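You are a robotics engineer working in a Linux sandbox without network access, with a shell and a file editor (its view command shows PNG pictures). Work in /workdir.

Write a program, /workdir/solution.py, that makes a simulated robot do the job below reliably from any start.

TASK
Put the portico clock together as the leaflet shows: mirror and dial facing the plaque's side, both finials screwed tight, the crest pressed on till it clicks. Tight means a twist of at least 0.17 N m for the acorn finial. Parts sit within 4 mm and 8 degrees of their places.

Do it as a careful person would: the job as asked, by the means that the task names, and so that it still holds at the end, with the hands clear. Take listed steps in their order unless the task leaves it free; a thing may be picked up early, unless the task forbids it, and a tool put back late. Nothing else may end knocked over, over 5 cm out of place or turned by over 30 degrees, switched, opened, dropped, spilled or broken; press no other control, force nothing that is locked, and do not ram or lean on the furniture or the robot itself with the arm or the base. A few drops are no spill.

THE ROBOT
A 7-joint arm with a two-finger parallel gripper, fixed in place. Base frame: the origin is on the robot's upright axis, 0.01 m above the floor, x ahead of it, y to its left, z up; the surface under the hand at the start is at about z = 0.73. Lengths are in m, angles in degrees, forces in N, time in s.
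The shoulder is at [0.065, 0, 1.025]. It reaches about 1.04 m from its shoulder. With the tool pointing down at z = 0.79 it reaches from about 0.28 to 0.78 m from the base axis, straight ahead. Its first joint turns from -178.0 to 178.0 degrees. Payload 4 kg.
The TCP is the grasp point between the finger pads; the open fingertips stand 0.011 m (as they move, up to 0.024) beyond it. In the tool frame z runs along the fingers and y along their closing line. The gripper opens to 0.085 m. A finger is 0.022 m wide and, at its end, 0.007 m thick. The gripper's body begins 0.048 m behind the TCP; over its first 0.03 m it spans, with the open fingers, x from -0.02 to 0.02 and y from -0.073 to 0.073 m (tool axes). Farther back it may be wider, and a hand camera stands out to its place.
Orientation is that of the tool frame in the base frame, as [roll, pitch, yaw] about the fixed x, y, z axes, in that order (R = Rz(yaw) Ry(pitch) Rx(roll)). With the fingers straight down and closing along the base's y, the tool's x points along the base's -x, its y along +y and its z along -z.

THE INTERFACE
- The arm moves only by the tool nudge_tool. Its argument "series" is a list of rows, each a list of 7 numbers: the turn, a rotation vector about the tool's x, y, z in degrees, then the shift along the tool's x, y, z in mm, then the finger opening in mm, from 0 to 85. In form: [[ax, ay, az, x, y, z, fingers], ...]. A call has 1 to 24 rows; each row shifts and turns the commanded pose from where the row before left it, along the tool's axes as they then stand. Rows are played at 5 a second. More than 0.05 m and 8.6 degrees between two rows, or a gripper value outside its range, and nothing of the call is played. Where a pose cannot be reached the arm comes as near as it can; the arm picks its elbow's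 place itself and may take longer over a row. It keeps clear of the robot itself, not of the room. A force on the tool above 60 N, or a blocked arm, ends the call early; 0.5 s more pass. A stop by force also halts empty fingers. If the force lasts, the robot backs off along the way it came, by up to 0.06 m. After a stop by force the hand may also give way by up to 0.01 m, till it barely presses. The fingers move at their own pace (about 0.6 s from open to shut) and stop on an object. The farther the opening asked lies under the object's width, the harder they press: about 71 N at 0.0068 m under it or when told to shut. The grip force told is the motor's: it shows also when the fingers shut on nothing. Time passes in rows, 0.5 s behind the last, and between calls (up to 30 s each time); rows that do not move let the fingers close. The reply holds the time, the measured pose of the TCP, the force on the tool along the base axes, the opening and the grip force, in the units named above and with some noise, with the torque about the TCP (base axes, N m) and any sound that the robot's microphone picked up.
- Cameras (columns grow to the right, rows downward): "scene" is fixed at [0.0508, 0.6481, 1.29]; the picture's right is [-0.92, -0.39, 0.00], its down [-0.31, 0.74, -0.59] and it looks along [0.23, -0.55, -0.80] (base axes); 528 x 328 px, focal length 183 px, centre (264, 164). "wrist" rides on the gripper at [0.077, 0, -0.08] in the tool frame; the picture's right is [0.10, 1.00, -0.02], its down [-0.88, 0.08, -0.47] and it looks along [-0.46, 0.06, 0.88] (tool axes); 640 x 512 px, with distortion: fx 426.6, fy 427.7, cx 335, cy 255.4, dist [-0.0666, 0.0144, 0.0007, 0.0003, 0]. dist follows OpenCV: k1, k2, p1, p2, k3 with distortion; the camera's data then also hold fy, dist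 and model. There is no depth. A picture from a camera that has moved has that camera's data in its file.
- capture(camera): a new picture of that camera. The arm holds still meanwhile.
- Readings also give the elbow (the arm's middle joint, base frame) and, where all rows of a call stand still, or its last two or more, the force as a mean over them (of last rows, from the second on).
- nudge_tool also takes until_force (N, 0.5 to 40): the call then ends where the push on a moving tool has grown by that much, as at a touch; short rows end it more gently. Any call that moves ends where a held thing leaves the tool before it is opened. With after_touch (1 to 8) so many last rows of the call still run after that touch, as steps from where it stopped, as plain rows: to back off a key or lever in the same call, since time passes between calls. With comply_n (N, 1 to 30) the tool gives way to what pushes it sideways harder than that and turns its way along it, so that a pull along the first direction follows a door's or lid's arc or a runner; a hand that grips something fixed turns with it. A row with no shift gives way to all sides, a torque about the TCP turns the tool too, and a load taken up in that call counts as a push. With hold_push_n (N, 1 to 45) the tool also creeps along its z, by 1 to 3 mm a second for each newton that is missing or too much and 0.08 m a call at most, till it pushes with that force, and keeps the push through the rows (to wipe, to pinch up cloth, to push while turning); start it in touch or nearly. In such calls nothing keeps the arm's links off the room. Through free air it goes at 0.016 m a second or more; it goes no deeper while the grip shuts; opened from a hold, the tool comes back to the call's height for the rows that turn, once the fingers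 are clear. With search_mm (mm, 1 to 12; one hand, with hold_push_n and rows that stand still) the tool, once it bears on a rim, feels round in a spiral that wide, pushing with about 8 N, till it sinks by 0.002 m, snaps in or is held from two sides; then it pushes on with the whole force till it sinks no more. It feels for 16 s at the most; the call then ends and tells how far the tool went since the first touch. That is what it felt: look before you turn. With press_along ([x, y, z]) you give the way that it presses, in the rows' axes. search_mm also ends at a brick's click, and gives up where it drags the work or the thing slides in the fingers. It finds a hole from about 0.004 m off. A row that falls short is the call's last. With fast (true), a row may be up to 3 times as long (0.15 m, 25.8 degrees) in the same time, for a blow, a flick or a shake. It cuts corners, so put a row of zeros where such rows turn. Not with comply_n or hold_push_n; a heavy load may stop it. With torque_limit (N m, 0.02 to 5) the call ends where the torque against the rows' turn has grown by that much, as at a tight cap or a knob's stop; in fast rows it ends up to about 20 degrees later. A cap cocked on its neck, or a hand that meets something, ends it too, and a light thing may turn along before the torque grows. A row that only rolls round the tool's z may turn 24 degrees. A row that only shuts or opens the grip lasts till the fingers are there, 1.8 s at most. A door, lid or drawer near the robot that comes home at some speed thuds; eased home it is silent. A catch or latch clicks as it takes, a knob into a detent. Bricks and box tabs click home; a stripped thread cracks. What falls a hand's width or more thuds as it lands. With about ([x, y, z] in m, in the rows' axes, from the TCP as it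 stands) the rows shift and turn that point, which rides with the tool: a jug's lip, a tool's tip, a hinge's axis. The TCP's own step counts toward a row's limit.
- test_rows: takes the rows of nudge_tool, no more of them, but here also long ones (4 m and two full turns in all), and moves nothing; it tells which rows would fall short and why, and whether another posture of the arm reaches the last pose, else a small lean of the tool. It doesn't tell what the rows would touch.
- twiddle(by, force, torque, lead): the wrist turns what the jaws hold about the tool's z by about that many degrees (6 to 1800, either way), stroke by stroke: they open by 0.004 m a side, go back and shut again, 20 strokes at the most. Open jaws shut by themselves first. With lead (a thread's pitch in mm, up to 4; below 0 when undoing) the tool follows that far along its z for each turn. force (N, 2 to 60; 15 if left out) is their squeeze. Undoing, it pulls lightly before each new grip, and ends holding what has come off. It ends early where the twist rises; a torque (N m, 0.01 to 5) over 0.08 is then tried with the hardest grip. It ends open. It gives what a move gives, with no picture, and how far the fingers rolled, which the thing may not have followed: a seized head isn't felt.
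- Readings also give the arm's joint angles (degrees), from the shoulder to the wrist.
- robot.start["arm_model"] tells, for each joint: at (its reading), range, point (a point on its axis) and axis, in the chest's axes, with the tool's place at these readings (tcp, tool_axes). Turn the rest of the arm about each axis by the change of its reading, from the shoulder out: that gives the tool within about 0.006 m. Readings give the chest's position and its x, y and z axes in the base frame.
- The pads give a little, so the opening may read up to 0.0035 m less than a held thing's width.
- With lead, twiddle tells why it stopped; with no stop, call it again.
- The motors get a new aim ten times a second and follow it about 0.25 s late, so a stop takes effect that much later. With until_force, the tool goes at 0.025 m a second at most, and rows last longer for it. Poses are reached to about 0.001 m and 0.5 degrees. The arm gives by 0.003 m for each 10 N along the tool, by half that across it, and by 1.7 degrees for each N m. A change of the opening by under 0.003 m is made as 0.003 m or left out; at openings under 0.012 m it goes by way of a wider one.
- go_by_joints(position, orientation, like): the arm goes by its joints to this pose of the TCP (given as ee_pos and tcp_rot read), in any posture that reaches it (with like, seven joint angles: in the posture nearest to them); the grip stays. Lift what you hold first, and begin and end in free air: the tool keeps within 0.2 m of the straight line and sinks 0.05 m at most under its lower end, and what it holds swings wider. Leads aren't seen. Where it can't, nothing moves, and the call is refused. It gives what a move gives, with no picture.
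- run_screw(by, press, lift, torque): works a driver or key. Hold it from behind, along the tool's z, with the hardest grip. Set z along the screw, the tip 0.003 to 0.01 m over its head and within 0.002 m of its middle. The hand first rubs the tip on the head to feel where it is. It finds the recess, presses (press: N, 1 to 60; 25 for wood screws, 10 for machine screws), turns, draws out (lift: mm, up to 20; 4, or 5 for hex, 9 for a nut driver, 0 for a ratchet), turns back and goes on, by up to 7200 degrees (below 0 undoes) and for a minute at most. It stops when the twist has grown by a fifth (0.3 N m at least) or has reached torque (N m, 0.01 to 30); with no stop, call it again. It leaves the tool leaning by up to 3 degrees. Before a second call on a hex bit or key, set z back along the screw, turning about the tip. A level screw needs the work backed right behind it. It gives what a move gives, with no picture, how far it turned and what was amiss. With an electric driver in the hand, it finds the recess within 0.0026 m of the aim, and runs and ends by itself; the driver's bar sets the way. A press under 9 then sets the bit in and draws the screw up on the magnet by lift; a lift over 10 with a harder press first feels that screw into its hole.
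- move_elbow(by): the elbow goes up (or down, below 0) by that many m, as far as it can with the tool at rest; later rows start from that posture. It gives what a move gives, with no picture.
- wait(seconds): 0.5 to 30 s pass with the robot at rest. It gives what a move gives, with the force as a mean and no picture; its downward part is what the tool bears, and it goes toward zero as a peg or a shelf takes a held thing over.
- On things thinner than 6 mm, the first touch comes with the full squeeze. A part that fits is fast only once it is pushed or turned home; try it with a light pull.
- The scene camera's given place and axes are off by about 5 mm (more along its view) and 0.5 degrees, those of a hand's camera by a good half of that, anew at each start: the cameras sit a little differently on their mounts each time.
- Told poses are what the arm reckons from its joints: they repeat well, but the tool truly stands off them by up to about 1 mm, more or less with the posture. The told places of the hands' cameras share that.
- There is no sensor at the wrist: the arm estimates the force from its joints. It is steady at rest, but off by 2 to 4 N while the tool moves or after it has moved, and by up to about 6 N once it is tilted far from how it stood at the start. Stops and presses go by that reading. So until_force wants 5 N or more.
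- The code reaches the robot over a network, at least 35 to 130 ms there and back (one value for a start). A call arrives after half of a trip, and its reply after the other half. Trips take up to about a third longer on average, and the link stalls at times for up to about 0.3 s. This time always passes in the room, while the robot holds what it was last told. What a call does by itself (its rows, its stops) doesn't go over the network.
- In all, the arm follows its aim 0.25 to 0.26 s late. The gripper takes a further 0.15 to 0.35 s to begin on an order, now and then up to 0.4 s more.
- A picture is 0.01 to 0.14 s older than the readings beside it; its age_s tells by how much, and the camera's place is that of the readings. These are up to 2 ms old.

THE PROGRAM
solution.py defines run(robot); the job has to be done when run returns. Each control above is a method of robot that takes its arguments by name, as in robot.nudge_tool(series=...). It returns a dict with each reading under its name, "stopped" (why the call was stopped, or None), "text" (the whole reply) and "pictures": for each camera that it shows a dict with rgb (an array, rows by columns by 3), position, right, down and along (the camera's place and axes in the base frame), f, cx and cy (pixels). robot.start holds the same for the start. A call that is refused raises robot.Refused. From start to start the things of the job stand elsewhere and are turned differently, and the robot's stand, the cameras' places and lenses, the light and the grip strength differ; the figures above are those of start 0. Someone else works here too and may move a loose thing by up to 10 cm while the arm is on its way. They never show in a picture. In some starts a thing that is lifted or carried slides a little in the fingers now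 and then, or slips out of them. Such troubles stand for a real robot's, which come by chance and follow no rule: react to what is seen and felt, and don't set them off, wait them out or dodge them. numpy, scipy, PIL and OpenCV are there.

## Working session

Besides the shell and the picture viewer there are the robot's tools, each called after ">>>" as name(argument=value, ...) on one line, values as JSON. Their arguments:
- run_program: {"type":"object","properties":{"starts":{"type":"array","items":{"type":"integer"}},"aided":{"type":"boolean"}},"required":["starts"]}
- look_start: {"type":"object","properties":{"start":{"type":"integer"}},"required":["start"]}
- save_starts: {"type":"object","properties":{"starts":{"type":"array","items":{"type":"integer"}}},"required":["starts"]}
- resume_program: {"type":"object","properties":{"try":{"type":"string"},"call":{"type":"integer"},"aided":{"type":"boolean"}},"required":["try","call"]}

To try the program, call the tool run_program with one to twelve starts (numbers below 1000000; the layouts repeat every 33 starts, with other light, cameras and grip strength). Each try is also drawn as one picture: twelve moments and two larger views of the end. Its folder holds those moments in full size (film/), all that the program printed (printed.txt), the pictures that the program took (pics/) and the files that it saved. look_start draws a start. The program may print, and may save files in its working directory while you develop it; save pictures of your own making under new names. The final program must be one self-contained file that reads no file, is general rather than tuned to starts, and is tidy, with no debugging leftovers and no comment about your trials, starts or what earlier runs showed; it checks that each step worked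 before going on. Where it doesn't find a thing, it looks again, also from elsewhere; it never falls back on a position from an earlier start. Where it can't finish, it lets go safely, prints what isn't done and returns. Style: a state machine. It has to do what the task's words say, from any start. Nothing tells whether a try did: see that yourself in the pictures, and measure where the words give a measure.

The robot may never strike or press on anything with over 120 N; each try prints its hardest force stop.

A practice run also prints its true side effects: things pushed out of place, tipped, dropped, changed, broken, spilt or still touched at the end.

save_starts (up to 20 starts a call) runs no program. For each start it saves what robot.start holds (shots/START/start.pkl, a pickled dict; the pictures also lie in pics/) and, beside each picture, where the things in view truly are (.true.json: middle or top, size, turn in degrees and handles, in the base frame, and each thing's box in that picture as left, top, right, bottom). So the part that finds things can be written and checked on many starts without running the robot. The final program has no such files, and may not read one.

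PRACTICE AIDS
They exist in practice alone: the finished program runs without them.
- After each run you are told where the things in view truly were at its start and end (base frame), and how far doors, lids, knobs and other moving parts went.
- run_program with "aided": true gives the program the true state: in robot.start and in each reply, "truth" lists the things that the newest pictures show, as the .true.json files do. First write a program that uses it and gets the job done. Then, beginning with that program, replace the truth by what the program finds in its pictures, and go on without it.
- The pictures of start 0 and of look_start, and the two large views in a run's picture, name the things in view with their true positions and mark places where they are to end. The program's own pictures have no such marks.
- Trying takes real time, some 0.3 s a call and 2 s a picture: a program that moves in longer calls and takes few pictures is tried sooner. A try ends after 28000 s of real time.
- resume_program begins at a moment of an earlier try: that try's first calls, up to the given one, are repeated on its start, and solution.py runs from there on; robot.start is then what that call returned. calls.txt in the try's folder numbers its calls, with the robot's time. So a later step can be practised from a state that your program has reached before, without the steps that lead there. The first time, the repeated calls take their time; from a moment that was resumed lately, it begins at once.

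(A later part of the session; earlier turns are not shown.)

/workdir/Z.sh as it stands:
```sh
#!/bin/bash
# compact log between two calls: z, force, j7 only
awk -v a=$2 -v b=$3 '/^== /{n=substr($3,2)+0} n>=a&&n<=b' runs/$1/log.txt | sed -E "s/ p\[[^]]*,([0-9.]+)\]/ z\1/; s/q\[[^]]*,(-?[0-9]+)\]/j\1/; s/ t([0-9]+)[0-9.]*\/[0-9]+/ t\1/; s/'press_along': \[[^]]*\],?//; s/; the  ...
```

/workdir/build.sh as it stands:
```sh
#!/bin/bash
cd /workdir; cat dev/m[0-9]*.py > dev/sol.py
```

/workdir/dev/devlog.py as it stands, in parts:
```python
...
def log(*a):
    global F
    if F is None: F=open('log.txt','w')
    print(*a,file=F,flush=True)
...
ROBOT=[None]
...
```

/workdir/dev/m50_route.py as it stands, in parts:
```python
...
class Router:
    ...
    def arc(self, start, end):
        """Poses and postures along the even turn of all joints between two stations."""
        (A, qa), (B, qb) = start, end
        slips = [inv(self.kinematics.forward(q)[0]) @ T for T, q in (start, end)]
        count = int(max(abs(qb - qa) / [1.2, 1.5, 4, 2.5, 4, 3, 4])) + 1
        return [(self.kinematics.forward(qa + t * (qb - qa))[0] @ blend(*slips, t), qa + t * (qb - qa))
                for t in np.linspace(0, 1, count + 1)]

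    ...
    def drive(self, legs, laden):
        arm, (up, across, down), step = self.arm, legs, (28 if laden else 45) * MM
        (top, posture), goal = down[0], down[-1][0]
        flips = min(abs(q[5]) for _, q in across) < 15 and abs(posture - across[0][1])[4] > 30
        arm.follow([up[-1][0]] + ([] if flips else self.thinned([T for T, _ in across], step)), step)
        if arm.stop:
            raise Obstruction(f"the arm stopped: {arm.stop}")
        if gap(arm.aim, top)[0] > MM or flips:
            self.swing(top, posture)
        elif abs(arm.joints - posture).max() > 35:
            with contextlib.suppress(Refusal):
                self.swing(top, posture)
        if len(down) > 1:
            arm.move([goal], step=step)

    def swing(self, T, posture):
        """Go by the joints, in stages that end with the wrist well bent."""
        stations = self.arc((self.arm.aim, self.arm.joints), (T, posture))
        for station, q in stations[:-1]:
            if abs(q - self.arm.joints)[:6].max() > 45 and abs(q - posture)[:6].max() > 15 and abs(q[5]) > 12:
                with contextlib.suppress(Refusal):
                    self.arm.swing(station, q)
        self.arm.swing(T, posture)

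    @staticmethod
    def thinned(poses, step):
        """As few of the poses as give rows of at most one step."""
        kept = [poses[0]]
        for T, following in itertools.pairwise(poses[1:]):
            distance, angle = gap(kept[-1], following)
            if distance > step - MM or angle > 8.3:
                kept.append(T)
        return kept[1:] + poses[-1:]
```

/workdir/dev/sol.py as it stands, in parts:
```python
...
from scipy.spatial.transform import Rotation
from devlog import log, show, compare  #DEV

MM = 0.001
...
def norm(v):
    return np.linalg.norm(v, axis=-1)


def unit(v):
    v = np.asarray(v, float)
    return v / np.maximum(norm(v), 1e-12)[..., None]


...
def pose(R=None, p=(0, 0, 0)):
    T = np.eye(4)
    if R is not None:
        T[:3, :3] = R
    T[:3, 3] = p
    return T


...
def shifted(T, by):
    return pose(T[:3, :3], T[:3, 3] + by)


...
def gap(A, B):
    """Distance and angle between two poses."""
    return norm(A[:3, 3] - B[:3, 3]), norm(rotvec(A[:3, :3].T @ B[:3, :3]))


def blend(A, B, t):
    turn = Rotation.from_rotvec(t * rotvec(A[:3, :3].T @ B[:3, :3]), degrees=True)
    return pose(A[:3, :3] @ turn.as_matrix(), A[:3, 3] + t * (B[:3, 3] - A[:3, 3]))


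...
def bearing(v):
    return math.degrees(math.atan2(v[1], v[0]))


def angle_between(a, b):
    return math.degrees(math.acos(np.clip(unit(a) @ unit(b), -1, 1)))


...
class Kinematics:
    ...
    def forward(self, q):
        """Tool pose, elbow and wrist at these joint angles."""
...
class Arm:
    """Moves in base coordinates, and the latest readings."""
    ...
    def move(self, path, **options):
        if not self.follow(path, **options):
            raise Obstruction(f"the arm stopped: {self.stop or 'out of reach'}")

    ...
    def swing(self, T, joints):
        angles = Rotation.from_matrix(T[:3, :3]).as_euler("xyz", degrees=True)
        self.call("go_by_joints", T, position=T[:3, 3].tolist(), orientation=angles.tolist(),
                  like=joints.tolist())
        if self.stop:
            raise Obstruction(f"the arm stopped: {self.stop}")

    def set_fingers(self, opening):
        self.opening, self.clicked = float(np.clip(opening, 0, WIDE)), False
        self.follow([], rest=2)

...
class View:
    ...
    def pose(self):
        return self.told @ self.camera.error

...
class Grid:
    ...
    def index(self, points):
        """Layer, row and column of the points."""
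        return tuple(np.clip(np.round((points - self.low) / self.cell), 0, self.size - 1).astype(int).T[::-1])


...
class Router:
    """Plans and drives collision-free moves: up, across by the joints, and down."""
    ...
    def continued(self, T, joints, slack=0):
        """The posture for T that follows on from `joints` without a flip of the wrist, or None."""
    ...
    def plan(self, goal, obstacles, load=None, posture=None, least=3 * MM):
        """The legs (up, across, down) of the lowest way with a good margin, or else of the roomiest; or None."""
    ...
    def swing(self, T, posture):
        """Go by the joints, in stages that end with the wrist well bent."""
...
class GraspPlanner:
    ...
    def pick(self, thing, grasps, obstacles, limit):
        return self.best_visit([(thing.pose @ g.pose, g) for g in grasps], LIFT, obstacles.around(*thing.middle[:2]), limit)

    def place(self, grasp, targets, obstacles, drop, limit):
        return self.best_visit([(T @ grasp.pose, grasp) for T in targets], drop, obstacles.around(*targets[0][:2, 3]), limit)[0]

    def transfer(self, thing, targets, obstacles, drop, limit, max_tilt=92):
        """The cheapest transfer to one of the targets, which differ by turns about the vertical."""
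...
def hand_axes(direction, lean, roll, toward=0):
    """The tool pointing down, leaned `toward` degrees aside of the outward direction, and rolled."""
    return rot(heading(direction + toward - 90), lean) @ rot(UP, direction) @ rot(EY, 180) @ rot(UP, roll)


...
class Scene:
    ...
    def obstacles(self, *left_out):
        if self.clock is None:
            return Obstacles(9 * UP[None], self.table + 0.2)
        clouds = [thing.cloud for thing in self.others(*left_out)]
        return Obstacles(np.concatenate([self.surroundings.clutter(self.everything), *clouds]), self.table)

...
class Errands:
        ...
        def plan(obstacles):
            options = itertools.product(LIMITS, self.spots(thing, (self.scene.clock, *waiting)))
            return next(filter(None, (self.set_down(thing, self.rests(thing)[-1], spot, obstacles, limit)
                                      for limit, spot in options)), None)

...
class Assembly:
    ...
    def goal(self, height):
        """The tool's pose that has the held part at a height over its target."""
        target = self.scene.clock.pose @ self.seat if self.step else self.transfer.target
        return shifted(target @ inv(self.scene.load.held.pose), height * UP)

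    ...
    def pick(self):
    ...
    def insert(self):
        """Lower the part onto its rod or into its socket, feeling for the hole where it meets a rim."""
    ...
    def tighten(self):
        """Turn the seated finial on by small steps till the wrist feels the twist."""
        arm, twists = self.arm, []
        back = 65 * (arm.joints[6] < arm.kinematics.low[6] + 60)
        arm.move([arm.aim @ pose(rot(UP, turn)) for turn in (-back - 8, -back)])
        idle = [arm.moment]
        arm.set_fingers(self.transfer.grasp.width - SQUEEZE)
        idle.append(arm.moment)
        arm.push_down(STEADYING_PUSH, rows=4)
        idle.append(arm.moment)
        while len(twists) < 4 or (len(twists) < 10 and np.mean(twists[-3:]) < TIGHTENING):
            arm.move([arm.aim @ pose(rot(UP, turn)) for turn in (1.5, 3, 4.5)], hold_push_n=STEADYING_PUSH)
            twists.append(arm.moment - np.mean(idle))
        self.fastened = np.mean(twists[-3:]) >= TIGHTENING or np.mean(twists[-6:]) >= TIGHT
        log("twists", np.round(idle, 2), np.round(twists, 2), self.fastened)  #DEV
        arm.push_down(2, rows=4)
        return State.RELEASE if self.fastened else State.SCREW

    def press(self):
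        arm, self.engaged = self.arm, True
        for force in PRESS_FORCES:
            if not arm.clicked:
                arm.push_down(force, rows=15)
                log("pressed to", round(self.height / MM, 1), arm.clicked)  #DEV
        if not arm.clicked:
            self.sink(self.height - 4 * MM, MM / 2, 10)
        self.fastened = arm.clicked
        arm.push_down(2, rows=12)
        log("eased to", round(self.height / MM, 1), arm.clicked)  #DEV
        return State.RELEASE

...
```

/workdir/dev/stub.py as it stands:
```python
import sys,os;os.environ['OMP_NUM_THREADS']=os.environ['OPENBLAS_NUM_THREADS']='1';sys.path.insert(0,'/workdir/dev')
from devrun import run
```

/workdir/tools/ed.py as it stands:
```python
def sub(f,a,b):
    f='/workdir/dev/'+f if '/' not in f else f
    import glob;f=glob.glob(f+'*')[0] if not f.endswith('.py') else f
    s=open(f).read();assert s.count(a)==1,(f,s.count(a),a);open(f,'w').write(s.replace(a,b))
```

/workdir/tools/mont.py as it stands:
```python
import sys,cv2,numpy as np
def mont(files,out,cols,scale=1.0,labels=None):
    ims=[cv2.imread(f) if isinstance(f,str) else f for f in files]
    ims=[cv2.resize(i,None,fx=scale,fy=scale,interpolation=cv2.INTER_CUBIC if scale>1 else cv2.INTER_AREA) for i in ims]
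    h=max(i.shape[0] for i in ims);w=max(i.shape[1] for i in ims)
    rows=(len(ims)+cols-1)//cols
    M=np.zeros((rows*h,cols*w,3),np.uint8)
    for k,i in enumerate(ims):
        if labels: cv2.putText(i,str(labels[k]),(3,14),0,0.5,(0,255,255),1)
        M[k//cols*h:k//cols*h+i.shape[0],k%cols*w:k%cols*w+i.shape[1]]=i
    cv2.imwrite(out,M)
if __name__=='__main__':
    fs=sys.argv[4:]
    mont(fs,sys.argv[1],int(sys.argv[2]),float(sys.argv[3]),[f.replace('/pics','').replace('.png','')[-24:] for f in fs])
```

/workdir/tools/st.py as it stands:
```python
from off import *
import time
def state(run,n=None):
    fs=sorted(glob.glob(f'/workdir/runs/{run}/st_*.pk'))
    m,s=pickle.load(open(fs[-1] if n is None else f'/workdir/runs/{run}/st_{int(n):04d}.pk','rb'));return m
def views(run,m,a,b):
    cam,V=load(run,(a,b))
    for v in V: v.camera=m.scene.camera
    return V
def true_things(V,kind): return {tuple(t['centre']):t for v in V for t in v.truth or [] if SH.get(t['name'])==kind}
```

```bash
cd /workdir/tools && cat > t3.py <<'E'
from st import *
for run,n in (('021_start135',282),('021_start137',168),('021_start138',274),('021_start139',380),('021_start132',111),('021_start132',186),('021_start132',493),('021_start135',150)):
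    m=state(run,n);sc=m.scene;arm=m.arm
    try:
        if sc.load:
            hover=m.goal(m.transfer.depth+HOVER);q=sc.router.continued(hover,m.transfer.place.posture)
        else: hover,q=m.transfer.pick.standoff,m.transfer.pick.posture
        legs=sc.router.plan(hover,sc.obstacles(),sc.burden,q)
        up,ac,dn=legs
        print(run,n,bool(sc.load),'from',up[-1][1].round().tolist(),up[-1][0][:3,3].round(2),'to',dn[0][1].round().tolist(),dn[0][0][:3,3].round(2),'minz',min(T[2,3] for T,_ in ac).round(2))
    except Exception as e: print(run,n,repr(e))
print(arm.kinematics.low,arm.kinematics.high)
E
python t3.py 2>&1 | tail -12; cd ..; grep -h "go_by" runs/021_*/log.txt | grep -vc REFUSED
```

```text
021_start135 282 True from [41.0, 14.0, 0.0, 86.0, 16.0, 108.0, 31.0] [0.32 0.11 1.12] to [59.0, 9.0, 0.0, 112.0, -115.0, -68.0, 66.0] [0.47 0.19 1.12] minz 1.05
021_start137 168 True from [83.0, 17.0, 0.0, 129.0, -64.0, -31.0, 38.0] [0.26 0.49 0.99] to [76.0, 64.0, 0.0, 34.0, 52.0, 101.0, -107.0] [0.44 0.53 0.99] minz 0.88
021_start138 274 True from [11.0, 43.0, 0.0, 103.0, -76.0, -30.0, 46.0] [ 0.73 -0.02  0.88] to [-24.0, 67.0, 0.0, 37.0, -33.0, 99.0, -56.0] [ 0.66 -0.09  0.88] minz 0.86
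021_start139 380 True from [94.0, 26.0, 0.0, 125.0, -14.0, -18.0, 10.0] [0.04 0.56 0.92] to [114.0, 52.0, 0.0, 64.0, 40.0, 85.0, 57.0] [0.02 0.57 0.92] minz 0.84
021_start132 111 False from [44.0, 49.0, 0.0, 49.0, 0.0, 83.0, 11.0] [0.51 0.43 0.95] to [64.0, 57.0, 0.0, 33.0, -0.0, 90.0, -7.0] [0.35 0.6  0.95] minz 0.95
021_start132 186 False from [100.0, 44.0, 0.0, 71.0, 0.0, 65.0, 0.0] [-0.04  0.57  0.89] to [57.0, 37.0, 0.0, 86.0, -0.0, 58.0, -4.0] [0.34 0.43 0.89] minz 0.89
021_start132 493 False from [71.0, 62.0, 0.0, 58.0, -45.0, 92.0, 130.0] [0.03 0.57 0.88] to [110.0, 36.0, 0.0, 103.0, 56.0, 45.0, 63.0] [0.06 0.53 0.88] minz 0.8
021_start135 150 False from [30.0, 53.0, 0.0, 41.0, -38.0, 98.0, -74.0] [0.47 0.46 1.02] to [91.0, 40.0, 0.0, 66.0, 23.0, 107.0, 36.0] [0.17 0.41 1.02] minz 0.98
[-169. -120. -169.   20. -169. -111. -169.] [169. 120. 169. 139. 169. 111. 169.]
160
```

```bash
cd /workdir && cat > tools/t4.py <<'E'
import re,glob,sys
for f in sorted(glob.glob('/workdir/runs/02[01]_*/log.txt')):
    last=None;out=[];ref=0
    for l in open(f):
        m=re.search(r' q\[([-0-9,]*)\]',l)
        if 'REFUSED go_by' in l: ref+=1;continue
        if m:
            q=list(map(int,m.group(1).split(',')))
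            if ref: out.append(f"R{ref}@{l.split()[0]}{last}"+('->'+str(q) if 'go_by' in l else ''));ref=0
            elif last and q[5]*last[5]<0: out.append(f"{l.split()[1]}{last}->{q}")
            last=q
    seen=set()
    for o in out:
        k=o[o.index('['):]
        if k not in seen: print(f[-20:-8],o.replace(' ',''))
        seen.add(k)
E
python tools/t4.py | cut -c1-130 | head -70
```

```text
020_start132 R1@#99[81,41,-41,96,72,73,76]
020_start132 R1@#184[108,73,-51,50,72,108,-16]
020_start132 R1@#375[108,72,-47,44,72,108,81]
020_start135 R1@#184[101,37,-36,108,74,66,8]
020_start144 R1@#191[102,39,-39,110,75,68,-26]
020_start144 R1@#585[90,37,-39,53,23,91,77]
021_start132 R1@#115[83,40,-37,96,70,70,77]
021_start132 R1@#191[108,72,-49,49,71,107,-15]
021_start132 R1@#428[107,41,-40,97,68,77,39]
021_start132 R1@#498[108,70,-42,47,66,106,80]
021_start134 go_by[48,45,0,89,-18,43,1]->[63,28,-1,135,1,-30,0]
021_start134 go_by[63,20,-1,132,-2,-19,2]->[54,34,-1,102,-15,29,-19]
021_start134 go_by[-4,43,-3,90,-16,42,0]->[10,26,-1,132,-2,-20,2]
021_start134 nudge24[10,41,-1,134,-1,-39,2]->[7,9,-16,113,17,17,51]
021_start135 R1@#156[101,37,-36,108,73,65,8]
021_start135 R8@#286[55,11,6,100,-52,13,50]
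021_start137 go_by[91,30,-3,111,61,48,47]->[87,30,0,125,-10,-12,24]
021_start137 R24@#170[89,17,7,129,-63,-29,37]
021_start137 R24@#173[89,17,7,129,-62,-29,37]
021_start137 go_by[89,17,7,129,-62,-29,37]->[71,12,4,110,-29,18,50]
021_start137 go_by[22,45,-11,83,-12,44,-23]->[38,24,-1,130,-2,-21,1]
021_start137 go_by[40,31,0,125,-5,-23,2]->[30,42,1,98,-21,24,-22]
021_start138 nudge23[-21,48,6,86,-61,51,-55]->[39,48,45,103,-50,-1,5]
021_start138 R23@#276[12,42,2,102,-77,-28,46]
021_start138 R23@#279[12,43,2,102,-77,-28,46]
021_start138 go_by[12,50,2,103,-64,-31,32]->[1,43,1,93,-20,14,33]
021_start138 nudge16[-26,47,-2,88,-55,47,-28]->[39,48,44,103,-50,-2,6]
021_start138 R23@#309[12,43,2,103,-76,-29,46]
021_start138 go_by[12,50,1,103,-63,-32,31]->[2,42,0,93,-18,14,-13]
021_start138 go_by[16,43,-1,91,6,21,38]->[15,42,4,98,-49,-11,43]
021_start138 go_by[12,46,1,103,-68,-31,37]->[4,34,-1,93,-24,16,82]
021_start138 nudge11[-21,47,7,89,-62,50,7]->[17,46,8,103,-68,-26,35]
021_start138 R21@#367[18,43,11,104,-73,-22,41]
021_start138 R21@#370[18,43,11,104,-73,-23,40]
021_start139 go_by[102,48,-14,78,27,55,0]->[94,24,0,132,-8,-24,4]
021_start139 R1@#382[95,26,2,125,-12,-18,8]->[105,39,2,96,12,31,32]
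021_start139 R1@#383[105,39,2,96,12,31,32]
021_start139 go_by[-15,53,-4,73,-1,49,-13]->[-7,32,-1,124,42,-22,-23]
021_start139 nudge9[-1,46,4,120,32,-32,-14]->[-47,28,-60,106,43,20,-20]
021_start143 nudge13[-21,61,10,60,-39,89,8]->[-18,30,-25,134,-26,-28,28]
021_start143 nudge9[-16,46,-23,130,-22,-40,27]->[38,10,43,117,-28,15,24]
```

```bash
cd /workdir && cat dev/x0.py | head -30; ./Z.sh 021_start138 250 276 200 | uniq -c | head -50; grep -E "#(16[6-9]|17[0-7]) " runs/021_start137/log.txt | sed -E 's/F\[.*q\[/q[/' | cut -c1-150
```

```text
import numpy as np, time, os, sys, pickle
from scipy.spatial.transform import Rotation as Rot
def unit(v): v=np.asarray(v,float); return v/np.linalg.norm(v)
def pose(r): return np.array(r['ee_pos'],float), Rot.from_euler('xyz',r['tcp_rot'],degrees=True).as_matrix()
class X:
    def __init__(s,robot):
        s.r=robot; s.last=robot.start; s.open=85
        p,R=pose(s.last); w=robot.start['pictures'].get('wrist') or robot.capture(camera='wrist')['pictures']['wrist']
        s.cp=R.T@(w['position']-p); s.cR=R.T@np.array([w['right'],w['down'],w['along']]).T
    def go(s,p,R):
        s.last=s.r.go_by_joints(position=list(map(float,p)),orientation=Rot.from_matrix(R).as_euler('xyz',degrees=True).tolist()); return s.last
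    def campose(s,target,az,el,d,flip=False):
        a,e=np.radians([az,el]); al=np.array([np.cos(a)*np.cos(e),np.sin(a)*np.cos(e),-np.sin(e)])
        right=np.array([-np.sin(a),np.cos(a),0])*(-1 if flip else 1); C=np.array([right,np.cross(al,right),al]).T
        R=C@s.cR.T; return np.array(target)-d*al-R@s.cp,R
    def move(s,p,R,step=45,**k):
        p0,R0=pose(s.last); rv=Rot.from_matrix(R0.T@R).as_rotvec(degrees=True)
        n=int(max(np.linalg.norm(p-p0)*1000/step,np.linalg.norm(rv)/8,0)+1); rows=[]; Rc=R0
        for i in range(n):
            rows.append([*map(float,rv/n),*map(float,Rc.T@(p-p0)*1000/n),s.open]); Rc=Rc@Rot.from_rotvec(rv/n,degrees=True).as_matrix()
        for i in range(0,n,24): s.last=s.r.nudge_tool(series=rows[i:i+24],**k)
        return s.last
      1 == CARRY @250
      1   #251 nudge24  t539 z0.9336 F[-2.3,-1.4,0.8] M0.08 w21.3/0 j-127 heard: thud | stopped in row 6: the held thing left the tool
      1 TROUBLE CARRY the part slipped out of the fingers
      1 == RECOVER @251
      1   #252 nudge2  t540 z0.9336 F[-1.84,-1.65,0.7] M0.07 w21.3/0 j-127 
      1 == LET_GO @252
      1   #253 nudge11 {uf: 15} t543 z0.9834 F[-0.8,-0.8,-0.3] M0.07 w21.3/0 j-129 
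      1   #254 nudge5  t544 z1.0127 F[-1.2,-0.6,0.9] M0.07 w21.3/0 j-106 
      1   #256 nudge24  t550 z0.9505 F[-2.1,-0.1,-1.2] M0.1 w21.3/0 j-13 
      1   #257 nudge3  t551 z0.9491 F[-2.1,-1.4,-1.5] M0.28 w21.3/0 j-1 
      1   #259 nudge24  t557 z0.8821 F[-1.1,1.2,0.4] M0.05 w21.3/0 j-31 
      1   #260 nudge10  t559 z0.9328 F[-0.7,0.9,-0.9] M-0.01 w21.3/0 j-44 
      1 clock 0.57 [0.9,-2.1,-0.0,0.0,0.0,0.9]
      1 == CHOOSE @261
      1 PLAN capital ('capital', False, 180, 33, [4.4, 50.0, 40.0, 1.1, 0.5])
      1   #262 nudge16  t566 z0.873 F[-1.6,0.3,1.8] M0.06 w21.3/0 j-25 
      1   #264 nudge20  t571 z0.8533 F[-0.9,0.7,0.2] M-0.12 w21.3/0 j-55 
      1    truth capital [0.3, 0.0, 0.7] tilt 180.0 180 yaw 61.7 -28.0 
      1 == CHOOSE @265
      1 PLAN capital ('capital', False, 180, 33, [4.3, 50.0, 40.0, 1.1, 0.5])
      1 == PICK @265
      1   #266 nudge23  t578 z0.8921 F[-1.5,2.1,-1.2] M-0.05 w47.3/0 j5 
      1   #267 go_by  t581 z0.8934 F[-2.0,1.5,-1.3] M0.01 w47.3/0 j50 
      1   #268 nudge2  t582 z0.8152 F[-1.3,0.9,-0.9] M-0.04 w47.3/0 j32 
      1 standoff [-0.2 -0.1 -0. ] 0.53
      1   #270 nudge9 {uf: 10} t584 z0.7727 F[-1.7,1.0,-0.3] M0.01 w47.3/0 j26 
      1   #271 nudge4 {uf: 8} t586 z0.7657 F[-2.7,0.4,-0.3] M0.02 w47.3/0 j25 
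      1   #272 nudge2  t587 z0.766 F[-2.85,0.4,-0.11] M0.03 w33.3/60 j25 
      1 load planar [-0.2  0.3 -0.2] 0.45
      1 grip 33.3 33.3 60.4 [0.4,-0.5,-0.3,-0.0,-0.3,0.1] 0.47
      1    truth capital [-0.4, 0.3, 0.1] tilt 179.9 180 yaw 61.9 -28.0 
      1 == LIFT @273
      1   #274 nudge7 {uf: 20} t589 z0.7966 F[-2.4,0.6,-3.6] M0.03 w33.3/61 j29 
      1 == CARRY @274
      1   #275 nudge3  t591 z0.8774 F[-2.3,0.4,-3.3] M0.04 w33.3/61 j46 
     23   REFUSED go_by_joints it found no way there; nothing moved
      1 TROUBLE CARRY go_by_joints was refused: it found no way there; nothing moved
      1 == RECOVER @275
      1   #276 nudge2  t593 z0.8767 F[-2.32,0.0,-3.35] M0.12 w33.3/61 j46 
      1 == LIFT @276
      1   #277 nudge1 {uf: 20} t594 z0.8767 F[-2.31,0.0,-3.35] M0.1 w33.3/61 j46 
  #166 nudge2  t404.7/720 p[0.2616,0.4894,0.7737] q[81,56,-3,133,-32,-64,-3] 
  #167 capture v52
  #168 nudge7 {'until_force': 20} t406.8/723 p[0.2616,0.4896,0.8037] q[81,50,-3,134,-34,-60,0] 
  #169 nudge7  t409.3/726 p[0.2612,0.4894,0.9921] q[89,17,7,129,-63,-29,37] 
  #170 nudge2  t412.0/734 p[0.2613,0.4893,0.9916] q[89,17,7,129,-62,-29,37] 
  #171 nudge1 {'until_force': 20} t412.8/735 p[0.2613,0.4893,0.9916] q[89,17,7,129,-62,-29,37] 
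  #172 nudge1  t413.8/736 p[0.2613,0.4893,0.9916] q[89,17,7,129,-62,-29,37] 
  #173 nudge2  t416.8/744 p[0.2613,0.4893,0.9916] q[89,17,7,129,-62,-29,37] 
  #174 nudge1 {'until_force': 20} t417.5/745 p[0.2613,0.4893,0.9916] q[89,17,7,129,-62,-29,37] 
  #175 nudge1  t418.5/746 p[0.2613,0.4893,0.9916] q[89,17,7,129,-62,-29,37] 
  #176 go_by  t422.8/751 p[0.2335,0.5364,1.0407] q[71,12,4,110,-29,18,50] 
  #177 go_by  t425.6/755 p[0.3341,0.3912,1.0818] q[54,9,0,93,0,58,60] 
```

```bash
cd /workdir && cat > solution.py <<'E'
import sys,os;sys.path.insert(0,'/workdir/dev')
from sol import *
def run(robot):
    arm=Arm(robot);K=arm.kinematics
    def go(q,tag=''):
        q=np.array(q,float);T=K.forward(q)[0]
        try: arm.swing(T,q);print(tag,'ok',arm.joints.round().astype(int).tolist(),round(T[2,3],2));return True
        except Refusal as e: print(tag,'REFUSED',q.round().astype(int).tolist(),round(T[2,3],2));return False
    def test(a,b,ts=(.3,.6,1)):
        a,b=np.array(a,float),np.array(b,float)
        for t in ts:
            if abs(arm.joints-a).max()>15 and not go(a,'to start'):
                go([a[0],10,0,90,0,40,a[6]],'via')
                if not go(a,'to start'): return
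            go(a+t*(b-a),f'  t{t}')
    test([55,11,6,100,-52,13,50],[59,9,0,112,-115,-68,66])
    test([89,17,7,129,-63,-29,37],[89,54,0,34,52,101,-107])
    test([12,22,2,102,-77,-28,46],[-24,47,0,37,-33,99,-56])
    test([12,42,2,102,-77,-28,46],[-24,67,0,37,-33,99,-56])
E
```

```text
(no output)
```

>>> run_program(starts=[138], aided=true)

```text
start 138: the program ran to its end; ended at 108 s after 24 calls; force stops 0; side effects: none; picture: runs/022_start138/film.png
truly, at the start (base frame, m): clock plinth middle [0.608, 0.386, 0.824], turned 164.0 degrees; round column base middle [0.277, 0.408, 0.748], turned -78.0 degrees; alabaster column middle [0.281, 0.47, 0.781], turned 130.0 degrees; square capital middle [0.486, 0.102, 0.748], turned -145.0 degrees; round column base middle [0.377, 0.42, 0.748], turned 138.0 degrees; alabaster column middle [0.634, -0.091, 0.781], turned -132.0 degrees; square capital middle [0.664, -0.031, 0.748], turned -146.0 degrees; clock bridge middle [0.463, 0.273, 0.767], turned -19.0 degrees; clock mirror middle [0.433, 0.588, 0.811], turned 149.0 degrees; blue urn middle [0.231, 0.575, 0.769], turned 130.0 degrees; clock drum middle [0.542, 0.068, 0.794], turned 39.0 degrees; acorn finial middle [0.194, 0.613, 0.751], turned -180.0 degrees; acorn finial middle [0.619, 0.208, 0.751], turned -144.0 degrees; pine cone crest middle [0.692, 0.252, 0.751], turned 92.0 degrees; bridge rest middle [0.434, 0.294, 0.747], turned -43.0 degrees
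truly, at the end (base frame, m): clock plinth middle [0.608, 0.386, 0.824], turned 164.0 degrees; round column base middle [0.277, 0.408, 0.748], turned -78.0 degrees; alabaster column middle [0.281, 0.47, 0.781], turned 130.0 degrees; square capital middle [0.486, 0.102, 0.748], turned -145.0 degrees; round column base middle [0.377, 0.42, 0.748], turned 138.0 degrees; alabaster column middle [0.634, -0.091, 0.781], turned -132.0 degrees; square capital middle [0.664, -0.031, 0.748], turned -146.0 degrees; clock bridge middle [0.463, 0.273, 0.767], turned -19.0 degrees; clock mirror middle [0.433, 0.588, 0.811], turned 149.0 degrees; blue urn middle [0.231, 0.575, 0.769], turned 130.0 degrees; clock drum middle [0.542, 0.068, 0.794], turned 39.0 degrees; acorn finial middle [0.194, 0.613, 0.751], turned -180.0 degrees; acorn finial middle [0.619, 0.208, 0.751], turned -144.0 degrees; pine cone crest middle [0.692, 0.252, 0.751], turned 92.0 degrees; movement holder middle [0.828, 0.148, 0.755], turned -38.0 degrees
to start ok [54, 11, 5, 100, -52, 13, 50] 1.18
  t0.3 ok [57, 10, 5, 104, -70, -11, 53] 1.21
to start ok [56, 11, 7, 100, -53, 13, 51] 1.18
  t0.6 ok [56, 10, 1, 108, -89, -36, 59] 1.18
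to start ok [54, 11, 6, 100, -52, 13, 50] 1.18
  t1 ok [58, 9, -1, 112, -115, -68, 66] 1.11
to start ok [88, 17, 6, 129, -63, -30, 37] 0.99
  t0.3 ok [88, 28, 4, 101, -27, 10, -7] 0.97
to start ok [88, 17, 6, 130, -62, -29, 36] 0.99
  t0.6 ok [89, 39, 3, 72, 6, 49, -49] 0.95
to start ok [89, 17, 7, 129, -63, -28, 38] 0.99
  t1 ok [89, 54, 2, 34, 51, 100, -107] 1.09
to start ok [13, 22, 4, 102, -76, -27, 45] 1.12
  t0.3 ok [1, 30, 1, 82, -63, 10, 15] 1.14
to start ok [13, 22, 3, 102, -76, -27, 45] 1.12
  t0.6 ok [-9, 37, 2, 63, -52, 49, -14] 1.12
to start ok [13, 22, 4, 102, -77, -27, 45] 1.12
  t1 ok [-24, 47, 1, 37, -34, 99, -56] 1.08
to start ok [13, 42, 4, 102, -77, -27, 46] 0.88
  t0.3 ok [2, 50, 2, 82, -65, 10, 16] 0.87
to start ok [13, 42, 4, 102, -76, -27, 45] 0.88
  t0.6 ok [-10, 57, 0, 63, -50, 48, -15] 0.86
to start ok [13, 42, 4, 102, -77, -26, 45] 0.88
  t1 ok [-24, 67, 0, 37, -33, 99, -56] 0.88
```

```bash
cd /workdir && python - <<'E'
s=open('solution.py').read()
i=s.index('    test([55')
s=s[:i]+'''    R=Router(arm)
    a=np.array([55,11,6,100,-52,13,50.]);b=np.array([59,9,0,112,-115,-68,66.])
    go(a)
    try: R.swing(K.forward(b)[0],b);print('router ok')
    except Refusal: print('router refused')
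    go(a);go([20,20,0,90,0,70,0])
    c=[t for t in robot.start['truth'] if t['name']=='alabaster column'][1]['centre']
    T=pose(hand_axes(bearing(c),0,0),np.add(c,[0,0,.03]))
    arm.move([shifted(T,.2*UP)]);arm.set_fingers(.04);arm.move([T],step=.02);arm.set_fingers(.012);arm.move([shifted(T,.3*UP)],step=.02);print(arm.width)
    test(a,b)
    test([89,17,7,129,-63,-29,37],[89,54,0,34,52,101,-107])
    test([12,22,2,102,-77,-28,46],[-24,47,0,37,-33,99,-56])
    print(arm.width)
'''
open('solution.py','w').write(s)
E
```

```text
(no output)
```

>>> run_program(starts=[138], aided=true)

```text
start 138: the program ran to its end; ended at 60 s after 26 calls; force stops 0; side effects: portico pillar1 is still touched; picture: runs/023_start138/film.png
truly, at the start (base frame, m): clock plinth middle [0.608, 0.386, 0.824], turned 164.0 degrees; round column base middle [0.277, 0.408, 0.748], turned -78.0 degrees; alabaster column middle [0.281, 0.47, 0.781], turned 130.0 degrees; square capital middle [0.486, 0.102, 0.748], turned -145.0 degrees; round column base middle [0.377, 0.42, 0.748], turned 138.0 degrees; alabaster column middle [0.634, -0.091, 0.781], turned -132.0 degrees; square capital middle [0.664, -0.031, 0.748], turned -146.0 degrees; clock bridge middle [0.463, 0.273, 0.767], turned -19.0 degrees; clock mirror middle [0.433, 0.588, 0.811], turned 149.0 degrees; blue urn middle [0.231, 0.575, 0.769], turned 130.0 degrees; clock drum middle [0.542, 0.068, 0.794], turned 39.0 degrees; acorn finial middle [0.194, 0.613, 0.751], turned -180.0 degrees; acorn finial middle [0.619, 0.208, 0.751], turned -144.0 degrees; pine cone crest middle [0.692, 0.252, 0.751], turned 92.0 degrees; bridge rest middle [0.434, 0.294, 0.747], turned -43.0 degrees
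truly, at the end (base frame, m): clock plinth middle [0.608, 0.386, 0.824], turned 164.0 degrees; round column base middle [0.277, 0.408, 0.748], turned -78.0 degrees; alabaster column middle [0.281, 0.47, 0.781], turned 130.0 degrees; square capital middle [0.486, 0.102, 0.748], turned -145.0 degrees; round column base middle [0.377, 0.42, 0.748], turned 138.0 degrees; alabaster column middle [0.764, -0.031, 1.103], turned 49.0 degrees; square capital middle [0.664, -0.031, 0.748], turned -146.0 degrees; clock bridge middle [0.463, 0.273, 0.767], turned -19.0 degrees; clock mirror middle [0.433, 0.588, 0.811], turned 149.0 degrees; blue urn middle [0.231, 0.575, 0.769], turned 130.0 degrees; clock drum middle [0.542, 0.068, 0.794], turned 39.0 degrees; acorn finial middle [0.194, 0.613, 0.751], turned -180.0 degrees; acorn finial middle [0.619, 0.208, 0.751], turned -144.0 degrees; pine cone crest middle [0.692, 0.252, 0.751], turned 92.0 degrees; movement holder middle [0.828, 0.148, 0.755], turned -38.0 degrees
 ok [54, 11, 5, 100, -52, 13, 50] 1.18
router ok
 ok [54, 11, 6, 100, -53, 13, 51] 1.18
 ok [20, 20, 0, 90, 0, 70, 0] 1.0
0.0239
to start REFUSED [55, 11, 6, 100, -52, 13, 50] 1.18
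via ok [53, 10, -2, 90, 0, 40, 50] 1.15
to start ok [51, 11, 2, 100, -50, 12, 48] 1.18
  t0.3 ok [56, 10, 5, 104, -71, -11, 54] 1.21
to start ok [58, 11, 10, 100, -54, 14, 52] 1.18
  t0.6 REFUSED [57, 10, 2, 107, -90, -36, 60] 1.18
  t1 REFUSED [59, 9, 0, 112, -115, -68, 66] 1.11
to start ok [88, 17, 6, 129, -63, -30, 37] 0.99
  t0.3 REFUSED [89, 28, 5, 100, -28, 10, -6] 0.97
  t0.6 REFUSED [89, 39, 3, 72, 6, 49, -49] 0.95
  t1 REFUSED [89, 54, 0, 34, 52, 101, -107] 1.09
to start ok [12, 22, 3, 102, -76, -27, 45] 1.12
  t0.3 ok [0, 30, 0, 82, -62, 10, 14] 1.14
to start ok [13, 22, 3, 102, -77, -27, 46] 1.12
  t0.6 REFUSED [-10, 37, 1, 63, -51, 48, -15] 1.12
  t1 REFUSED [-24, 47, 0, 37, -33, 99, -56] 1.08
0.0239
```

```bash
cd /workdir/tools && cp ../dev/stub.py ../solution.py && cat > t5.py <<'E'
from st import *
K=state('021_start135',282).arm.kinematics
cases=[([20,20,0,90,0,70,0],[55,11,6,100,-52,13,50],'R?'),([20,20,0,90,0,70,0],[53,10,-2,90,0,40,50],'ok?'),([53,10,-2,90,0,40,50],[51,11,2,100,-50,12,48],'ok'),([55,11,6,100,-52,13,50],[56,10,5,104,-71,-11,54],'ok'),([55,11,6,100,-52,13,50],[57,10,2,107,-90,-36,60],'R'),([88,17,6,129,-63,-30,37],[89,28,5,100,-28,10,-6],'R'),([12,22,3,102,-76,-27,45],[0,30,0,82,-62,10,14],'ok'),([12,22,3,102,-76,-27,45],[-10,37,1,63,-51,48,-15],'R'),
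([53,14,17,87,14,106,35],[54,12,12,94,-21,59,43],'ok'),([54,12,12,94,-21,59,43],[55,11,6,100,-52,13,50],'ok'),([89,17,7,129,-62,-29,37],[71,12,4,110,-29,18,50],'ok'),([95,26,2,125,-12,-18,8],[105,39,2,96,12,31,32],'ok'),([105,39,2,96,12,31,32],[114,52,0,64,40,85,57],'R'),([71,12,4,110,-29,18,50],[54,9,0,93,0,58,60],'ok'),([63,20,-1,132,-2,-19,2],[54,34,-1,102,-15,29,-19],'ok')]
for a,b,r in cases:
    a,b=np.array(a,float),np.array(b,float);u=K.forward(a)[0][2,:3]
    t=[angle_between(u,K.forward(a+s*(b-a))[0][2,:3]) for s in np.linspace(0,1,20)]
    print(r,round(t[-1]),round(max(t)),'tool from down',round(angle_between(K.forward(a)[0][:3,2],-UP)),round(angle_between(K.forward(b)[0][:3,2],-UP)))
E
python t5.py
```

```text
R? 61 61 tool from down 0 61
ok? 40 40 tool from down 0 40
ok 47 47 tool from down 40 62
ok 11 11 tool from down 61 70
R 10 12 tool from down 61 69
R 29 29 tool from down 55 43
ok 33 33 tool from down 67 64
R 60 60 tool from down 67 54
ok 54 54 tool from down 32 23
ok 39 39 tool from down 23 61
ok 15 15 tool from down 54 43
ok 43 43 tool from down 47 16
R 51 51 tool from down 16 44
ok 32 32 tool from down 43 20
ok 40 40 tool from down 47 18
```

```bash
cd /workdir/tools && python - <<'E'
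s=open('t5.py').read()
s=s[:s.index('for a,b,r in cases')]+'''
for a,b,r in sorted(cases,key=lambda c:c[2]):
    a,b=np.array(a,float),np.array(b,float);A,B=K.forward(a)[0],K.forward(b)[0]
    S=np.linspace(0,1,21);P=[K.forward(a+s*(b-a))[0] for s in S]
    d=unit(B[:3,3]-A[:3,3])
    print(r,'rot',round(gap(A,B)[1]),'dist',round(gap(A,B)[0],2),'slerpdev',round(max(gap(T,blend(A,B,s))[1] for T,s in zip(P,S)),1),'linedev',round(max(norm(np.cross(T[:3,3]-A[:3,3],d)) for T in P),3),'zdir',round(angle_between(A[:3,2],B[:3,2])),'maxj',abs(b-a).max(),'sum',abs(b-a).sum())
'''
open('t5.py','w').write(s)
E
python t5.py
```

```text
R rot 49 dist 0.18 slerpdev 5.4 linedev 0.042 zdir 41 maxj 49.0 sum 111.0
R rot 34 dist 0.24 slerpdev 6.6 linedev 0.016 zdir 33 maxj 43.0 sum 160.0
R rot 62 dist 0.11 slerpdev 11.3 linedev 0.009 zdir 48 maxj 75.0 sum 238.0
R rot 59 dist 0.11 slerpdev 4.8 linedev 0.014 zdir 42 maxj 54.0 sum 163.0
R? rot 69 dist 0.41 slerpdev 10.3 linedev 0.051 zdir 61 maxj 57.0 sum 219.0
ok rot 57 dist 0.07 slerpdev 4.1 linedev 0.034 zdir 22 maxj 50.0 sum 97.0
ok rot 25 dist 0.09 slerpdev 1.3 linedev 0.011 zdir 21 maxj 24.0 sum 54.0
ok rot 36 dist 0.12 slerpdev 2.8 linedev 0.002 zdir 27 maxj 37.0 sum 125.0
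ok rot 55 dist 0.29 slerpdev 4.2 linedev 0.034 zdir 54 maxj 47.0 sum 105.0
ok rot 45 dist 0.19 slerpdev 4.1 linedev 0.03 zdir 42 maxj 46.0 sum 98.0
ok rot 42 dist 0.08 slerpdev 4.2 linedev 0.025 zdir 25 maxj 47.0 sum 138.0
ok rot 65 dist 0.12 slerpdev 2.4 linedev 0.014 zdir 31 maxj 49.0 sum 149.0
ok rot 35 dist 0.19 slerpdev 3.4 linedev 0.003 zdir 26 maxj 40.0 sum 120.0
ok rot 52 dist 0.09 slerpdev 0.9 linedev 0.007 zdir 31 maxj 48.0 sum 135.0
ok? rot 92 dist 0.36 slerpdev 2.5 linedev 0.039 zdir 40 maxj 50.0 sum 125.0
```

```bash
cd /workdir; for s in 132 134 135 136 137 139 140 143; do echo $s $(grep -hE "^(twists|screwed|pressed|eased)" runs/021_start$s/log.txt | sed 's/screwed to/s/; s/ False//; s/pressed to/p/; s/  */ /g; s/0\././g' | tr '\n' ';'); done; cat tools/tr.py; cat tools/off.py
```

```text
132 s 5.3;s 3.9;s 3.1 True;twists [-.1 -.15 .12] [.11 .14 .38 .24 .26 .22 .12 .37 .3 .4 ] True;s 5.8;s 3.0;s 1.9 True;twists [-.09 .01 .02] [-.04 .16 -.02 .33 .33 .18 .23 .04 .45 .33] True;eased to 1.3 True;
134 s 6.9;s 5.2;s 4.0 True;twists [.07 .02 .03] [.04 .14 .1 .15 .16 .18 .5 .54] True;s 5.2;s 3.2;s .9;s .7 True;twists [. .01 .03] [.14 .21 .14 .3 .46 .63] True;p .7 True;eased to .8 True;
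135 s 4.9;s 2.1;s 2.1 True;twists [.05 .01 .02] [ .2 -.01 .21 .22 .2 .34 .13 .39 .47] True;
136 s 7.0;s 4.8;s 3.7 True;twists [.06 .05 .05] [.24 .28 .37 .41] True;s 6.3;s 4.5;s 3.4 True;twists [.03 .03 .13] [.11 .09 .13 .22 .22 .18 .32 .4 .44] True;p 1.7;p .3 True;eased to 1.1 True;
137 s 7.1;s 5.3;s 3.5;s 3.8 True;twists [.15 .18 .14] [. .09 .16 .18 .3 .36 .48] True;s 7.9;s 5.3;s 3.9 True;twists [.13 .2 .15] [.12 .2 .29 .32 .25 .38] True;p .5 True;eased to .7 True;
139 s 5.8;s 4.4;s 2.6;s 2.3 True;twists [.01 . .01] [.16 .15 .23 .37 .43] True;s 5.6;s 4.1;s 2.1;s 1.5 True;twists [ .01 .04 -.06] [-.01 .17 .17 .32 .3 .54] True;p 1.0 True;eased to 1.1 True;
140 s 4.6;s 1.3;s 1.1 True;twists [-.22 -.24 -.25] [.19 .35 .25 .49] True;s 5.1;s 2.6;s 2.4 True;twists [-.07 -.02 -.08] [.01 .16 .34 .37 .43] True;p -.5 True;eased to -.1 True;
143 s 5.6;s 2.7;s 1.2 True;twists [.04 .12 .06] [.1 .11 .2 .15 .35 .09 .35 .45 .69] True;s 5.5;s 2.9;s 3.1 True;twists [-.17 -.12 -.03] [.11 .18 .32 .39 .3 ] True;eased to .9 True;
import pickle,sys,numpy as np
# changes of true poses over the captures of a run
f=open(f'/workdir/runs/{sys.argv[1]}/views.pk','rb');last={}
names=sys.argv[2].split(',');a,b=(int(x) for x in (sys.argv[3:5] or (0,9999)))
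while True:
    try: n,_,_,T=pickle.load(f)
    except EOFError: break
    for t in T or []:
        if any(k in t['name'] for k in names):
            L=last.setdefault(t['name'],[]);v=np.r_[np.array(t['centre'])*1e3,t['yaw'],t['tilt']]
            if not any(abs(v-o).max()<2.5 for o in L[-4:]):
                L.append(v)
                if a<=n<=b: print(n,t['name'].split()[-1],v.round().astype(int).tolist())
"""offline helpers"""
import sys,glob,pickle,re,os
sys.path[:0]=['/workdir/dev','/workdir/tools']
from sol import *
from mont import mont
np.set_printoptions(precision=2,suppress=True,linewidth=200)
SH={'clock plinth':'plinth','round column base':'base','alabaster column':'column','square capital':'capital','clock bridge':'bridge','clock mirror':'mirror','blue urn':'urn','clock drum':'drum','acorn finial':'finial','pine cone crest':'crest','mirror holder':'mirror holder','bridge rest':'bridge rest','movement holder':'movement holder','leaflet':'leaflet'}
def load(run,lazy=False):
    d=f'/workdir/runs/{run}';recs=[]
    with open(d+'/views.pk','rb') as f:
        while True:
            try: recs.append(pickle.load(f))
            except EOFError: break
    fs=sorted(glob.glob(d+'/pics/*_wrist.png'),key=lambda f:int(os.path.basename(f).split('_')[0]))[-len(recs):]
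    views=[];cam=None
    for (n,p,r,tr),f in zip(recs,fs):
        if lazy and not lazy[0]<=n<=lazy[1]: continue
        p['rgb']=cv2.imread(f)[...,::-1].copy()
        T=pose(Rotation.from_euler('xyz',r['tcp_rot'],degrees=True).as_matrix(),r['ee_pos'])
        cam=cam or Camera(p,T)
        v=View(p,cam,r['grip_width']);v.truth=tr;v.call=n;v.reading=r;v.file=f;views.append(v)
    return cam,views
def looks(run):
    out={};cur=None
    for l in open(f'/workdir/runs/{run}/log.txt'):
        if l.startswith('LOOK'): cur=SH.get(re.match(r'LOOK (.+?) \d',l)[1],'other')
        m=re.search(r'capture v(\d+)',l)
        if m: out.setdefault(cur,[]).append(int(m[1]))
    return out
def show(E): return np.r_[E[:3,3]*1e3,rotvec(E[:3,:3])]
def crop(v,things,size=420,centre=None,rad=None,gain=1.0,draw=True,others=()):
    c=things[0].middle if centre is None else centre; rad=rad or things[0].radius*1.15
    p=v.project(c); r=rad/apply(inv(v.pose),c)[2]*v.camera.focal[0]; k=size/2/r
    im=cv2.warpAffine(v.rgb[...,::-1],np.array([[k,0,size/2-k*p[0]],[0,k,size/2-k*p[1]]]),(size,size),flags=cv2.INTER_CUBIC)
    im=np.uint8(np.clip(255*(im/255.*gain)**0.8,0,255))
    for t in things if draw else ():
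        pts=t.placed(t.shape.edges(t.local(v.eye),rad/40)[0]);pts=pts[in_sight(pts,v,[o for o in [*things,*others] if o is not t])]
        for q in (v.project(pts)-p)*k+size/2:
            if 0<=q[0]<size-1 and 0<=q[1]<size-1: im[int(q[1]):int(q[1])+2,int(q[0]):int(q[0])+2]=(255,255,0)
    return im
```

```bash
cd /workdir/tools && cat > p1.py <<'E'
from ed import sub
sub('m50','''        if gap(arm.aim, top)[0] > MM or flips:
            self.swing(top, posture)
        elif abs(arm.joints - posture).max() > 35:
            with contextlib.suppress(Refusal):
                self.swing(top, posture)
''','''        if gap(arm.aim, top)[0] > MM or flips or abs(arm.joints - posture).max() > 35:
            self.swing(top, posture, step)
''')
s=open('/workdir/dev/m50_route.py').read()
a=s.index('    def swing(self, T, posture):');b=s.index('    @staticmethod\n    def thinned')
s=s[:a]+'''    def swing(self, T, posture, step):
        """Go by the joints, in stages that end with the wrist bent. A stage that is refused is halved."""
        arm = self.arm
        _, *stations, end = self.arc((arm.aim, arm.joints), (T, posture))
        stations = [(station, q) for station, q in stations if abs(q[5]) > 8] + [end]
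        count = len(stations)
        while count:
            count = min(count, max(1, sum(abs(q - arm.joints)[:6].max() < 55 for _, q in stations)))
            try:
                arm.swing(*stations[count - 1])
                del stations[:count]
                count = len(stations)
            except Refusal:
                count //= 2
        if stations:
            arm.move(self.thinned([arm.aim] + [station for station, _ in stations], step), step=step)

'''+s[b:]
open('/workdir/dev/m50_route.py','w').write(s)
sub('m70','''            twists.append(arm.moment - np.mean(idle))
''','''            twists.append(arm.moment - np.mean(idle))
            yaws(self)  #DEV
''')
sub('m70','''        idle.append(arm.moment)
        while len''','''        idle.append(arm.moment)
        yaws(self)  #DEV
        while len''')
sub('m00','import log, show, compare','import log, show, compare, yaws')
open('/workdir/dev/devlog.py','a').write('''
def yaws(m):
    import sol
    r=ROBOT[0]
    if not r.truth or not os.path.exists('/workdir/YAWS'): return
    r.capture(camera='wrist');p=m.arm.pose[:3,3]
    f=min([t for t in r.truth if t['name']=='acorn finial'],key=lambda t:np.linalg.norm(p-t['centre']),default={'yaw':None})
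    log('yaws',round(sol.bearing(m.arm.pose[:3,0])),f['yaw'],[t['yaw'] for t in r.truth if t['name'] in('clock bridge','clock plinth')],m.arm.moment)
''')
E
python p1.py; cd ..; ./build.sh; touch YAWS; grep -h "^grip" runs/021_start132/log.txt | head -3; grep -h "left the tool" runs/0{1,2}*/log.txt | wc -l; for f in runs/01[0-9]*/log.txt runs/02[01]*/log.txt; do awk -v f=$f '/^PLAN/{k=$3} /^== /{s=$2} /left the tool/{printf "%s %s %s %s; ", substr(f,6,12),k,s,$1}' $f; done | tr -d "'(,"
```

```text
grip 21.0 21.2 52.5 [0.3,-0.5,-0.2,-0.1,0.1,0.1] 0.37
grip 21.0 21.2 52.6 [0.2,0.3,-0.1,0.1,0.3,0.2] 0.45
grip 27.2 27.6 52.6 [0.6,-0.2,-1.1,0.3,-0.3,-0.1] 0.64
23
011_start10/ capital carry #228; 011_start10/ capital carry sol.Trouble:; 011_start12/ urn pick #65; 011_start12/ urn pick sol.Trouble:; 015_start134 bridge LIFT #81; 015_start134 bridge CARRY #105; 015_start134 finial CARRY #460; 015_start134 finial CARRY #502; 015_start142 finial CARRY #483; 015_start146 base CARRY #117; 015_start146 column CARRY #193; 015_start146 finial CARRY #350; 020_start133 finial FIND_CLOCK #436; 020_start133 finial FIND_CLOCK #532; 020_start141 mirror CARRY #93; 020_start142 capital CARRY #236; 020_start142 finial CARRY #378; 020_start146 finial TIGHTEN #350; 020_start146 finial TIGHTEN #463; 020_start146 finial FIND_CLOCK #494; 021_start132 finial CARRY #416; 021_start138 capital CARRY #251; 021_start138 capital LIFT #342; 
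```

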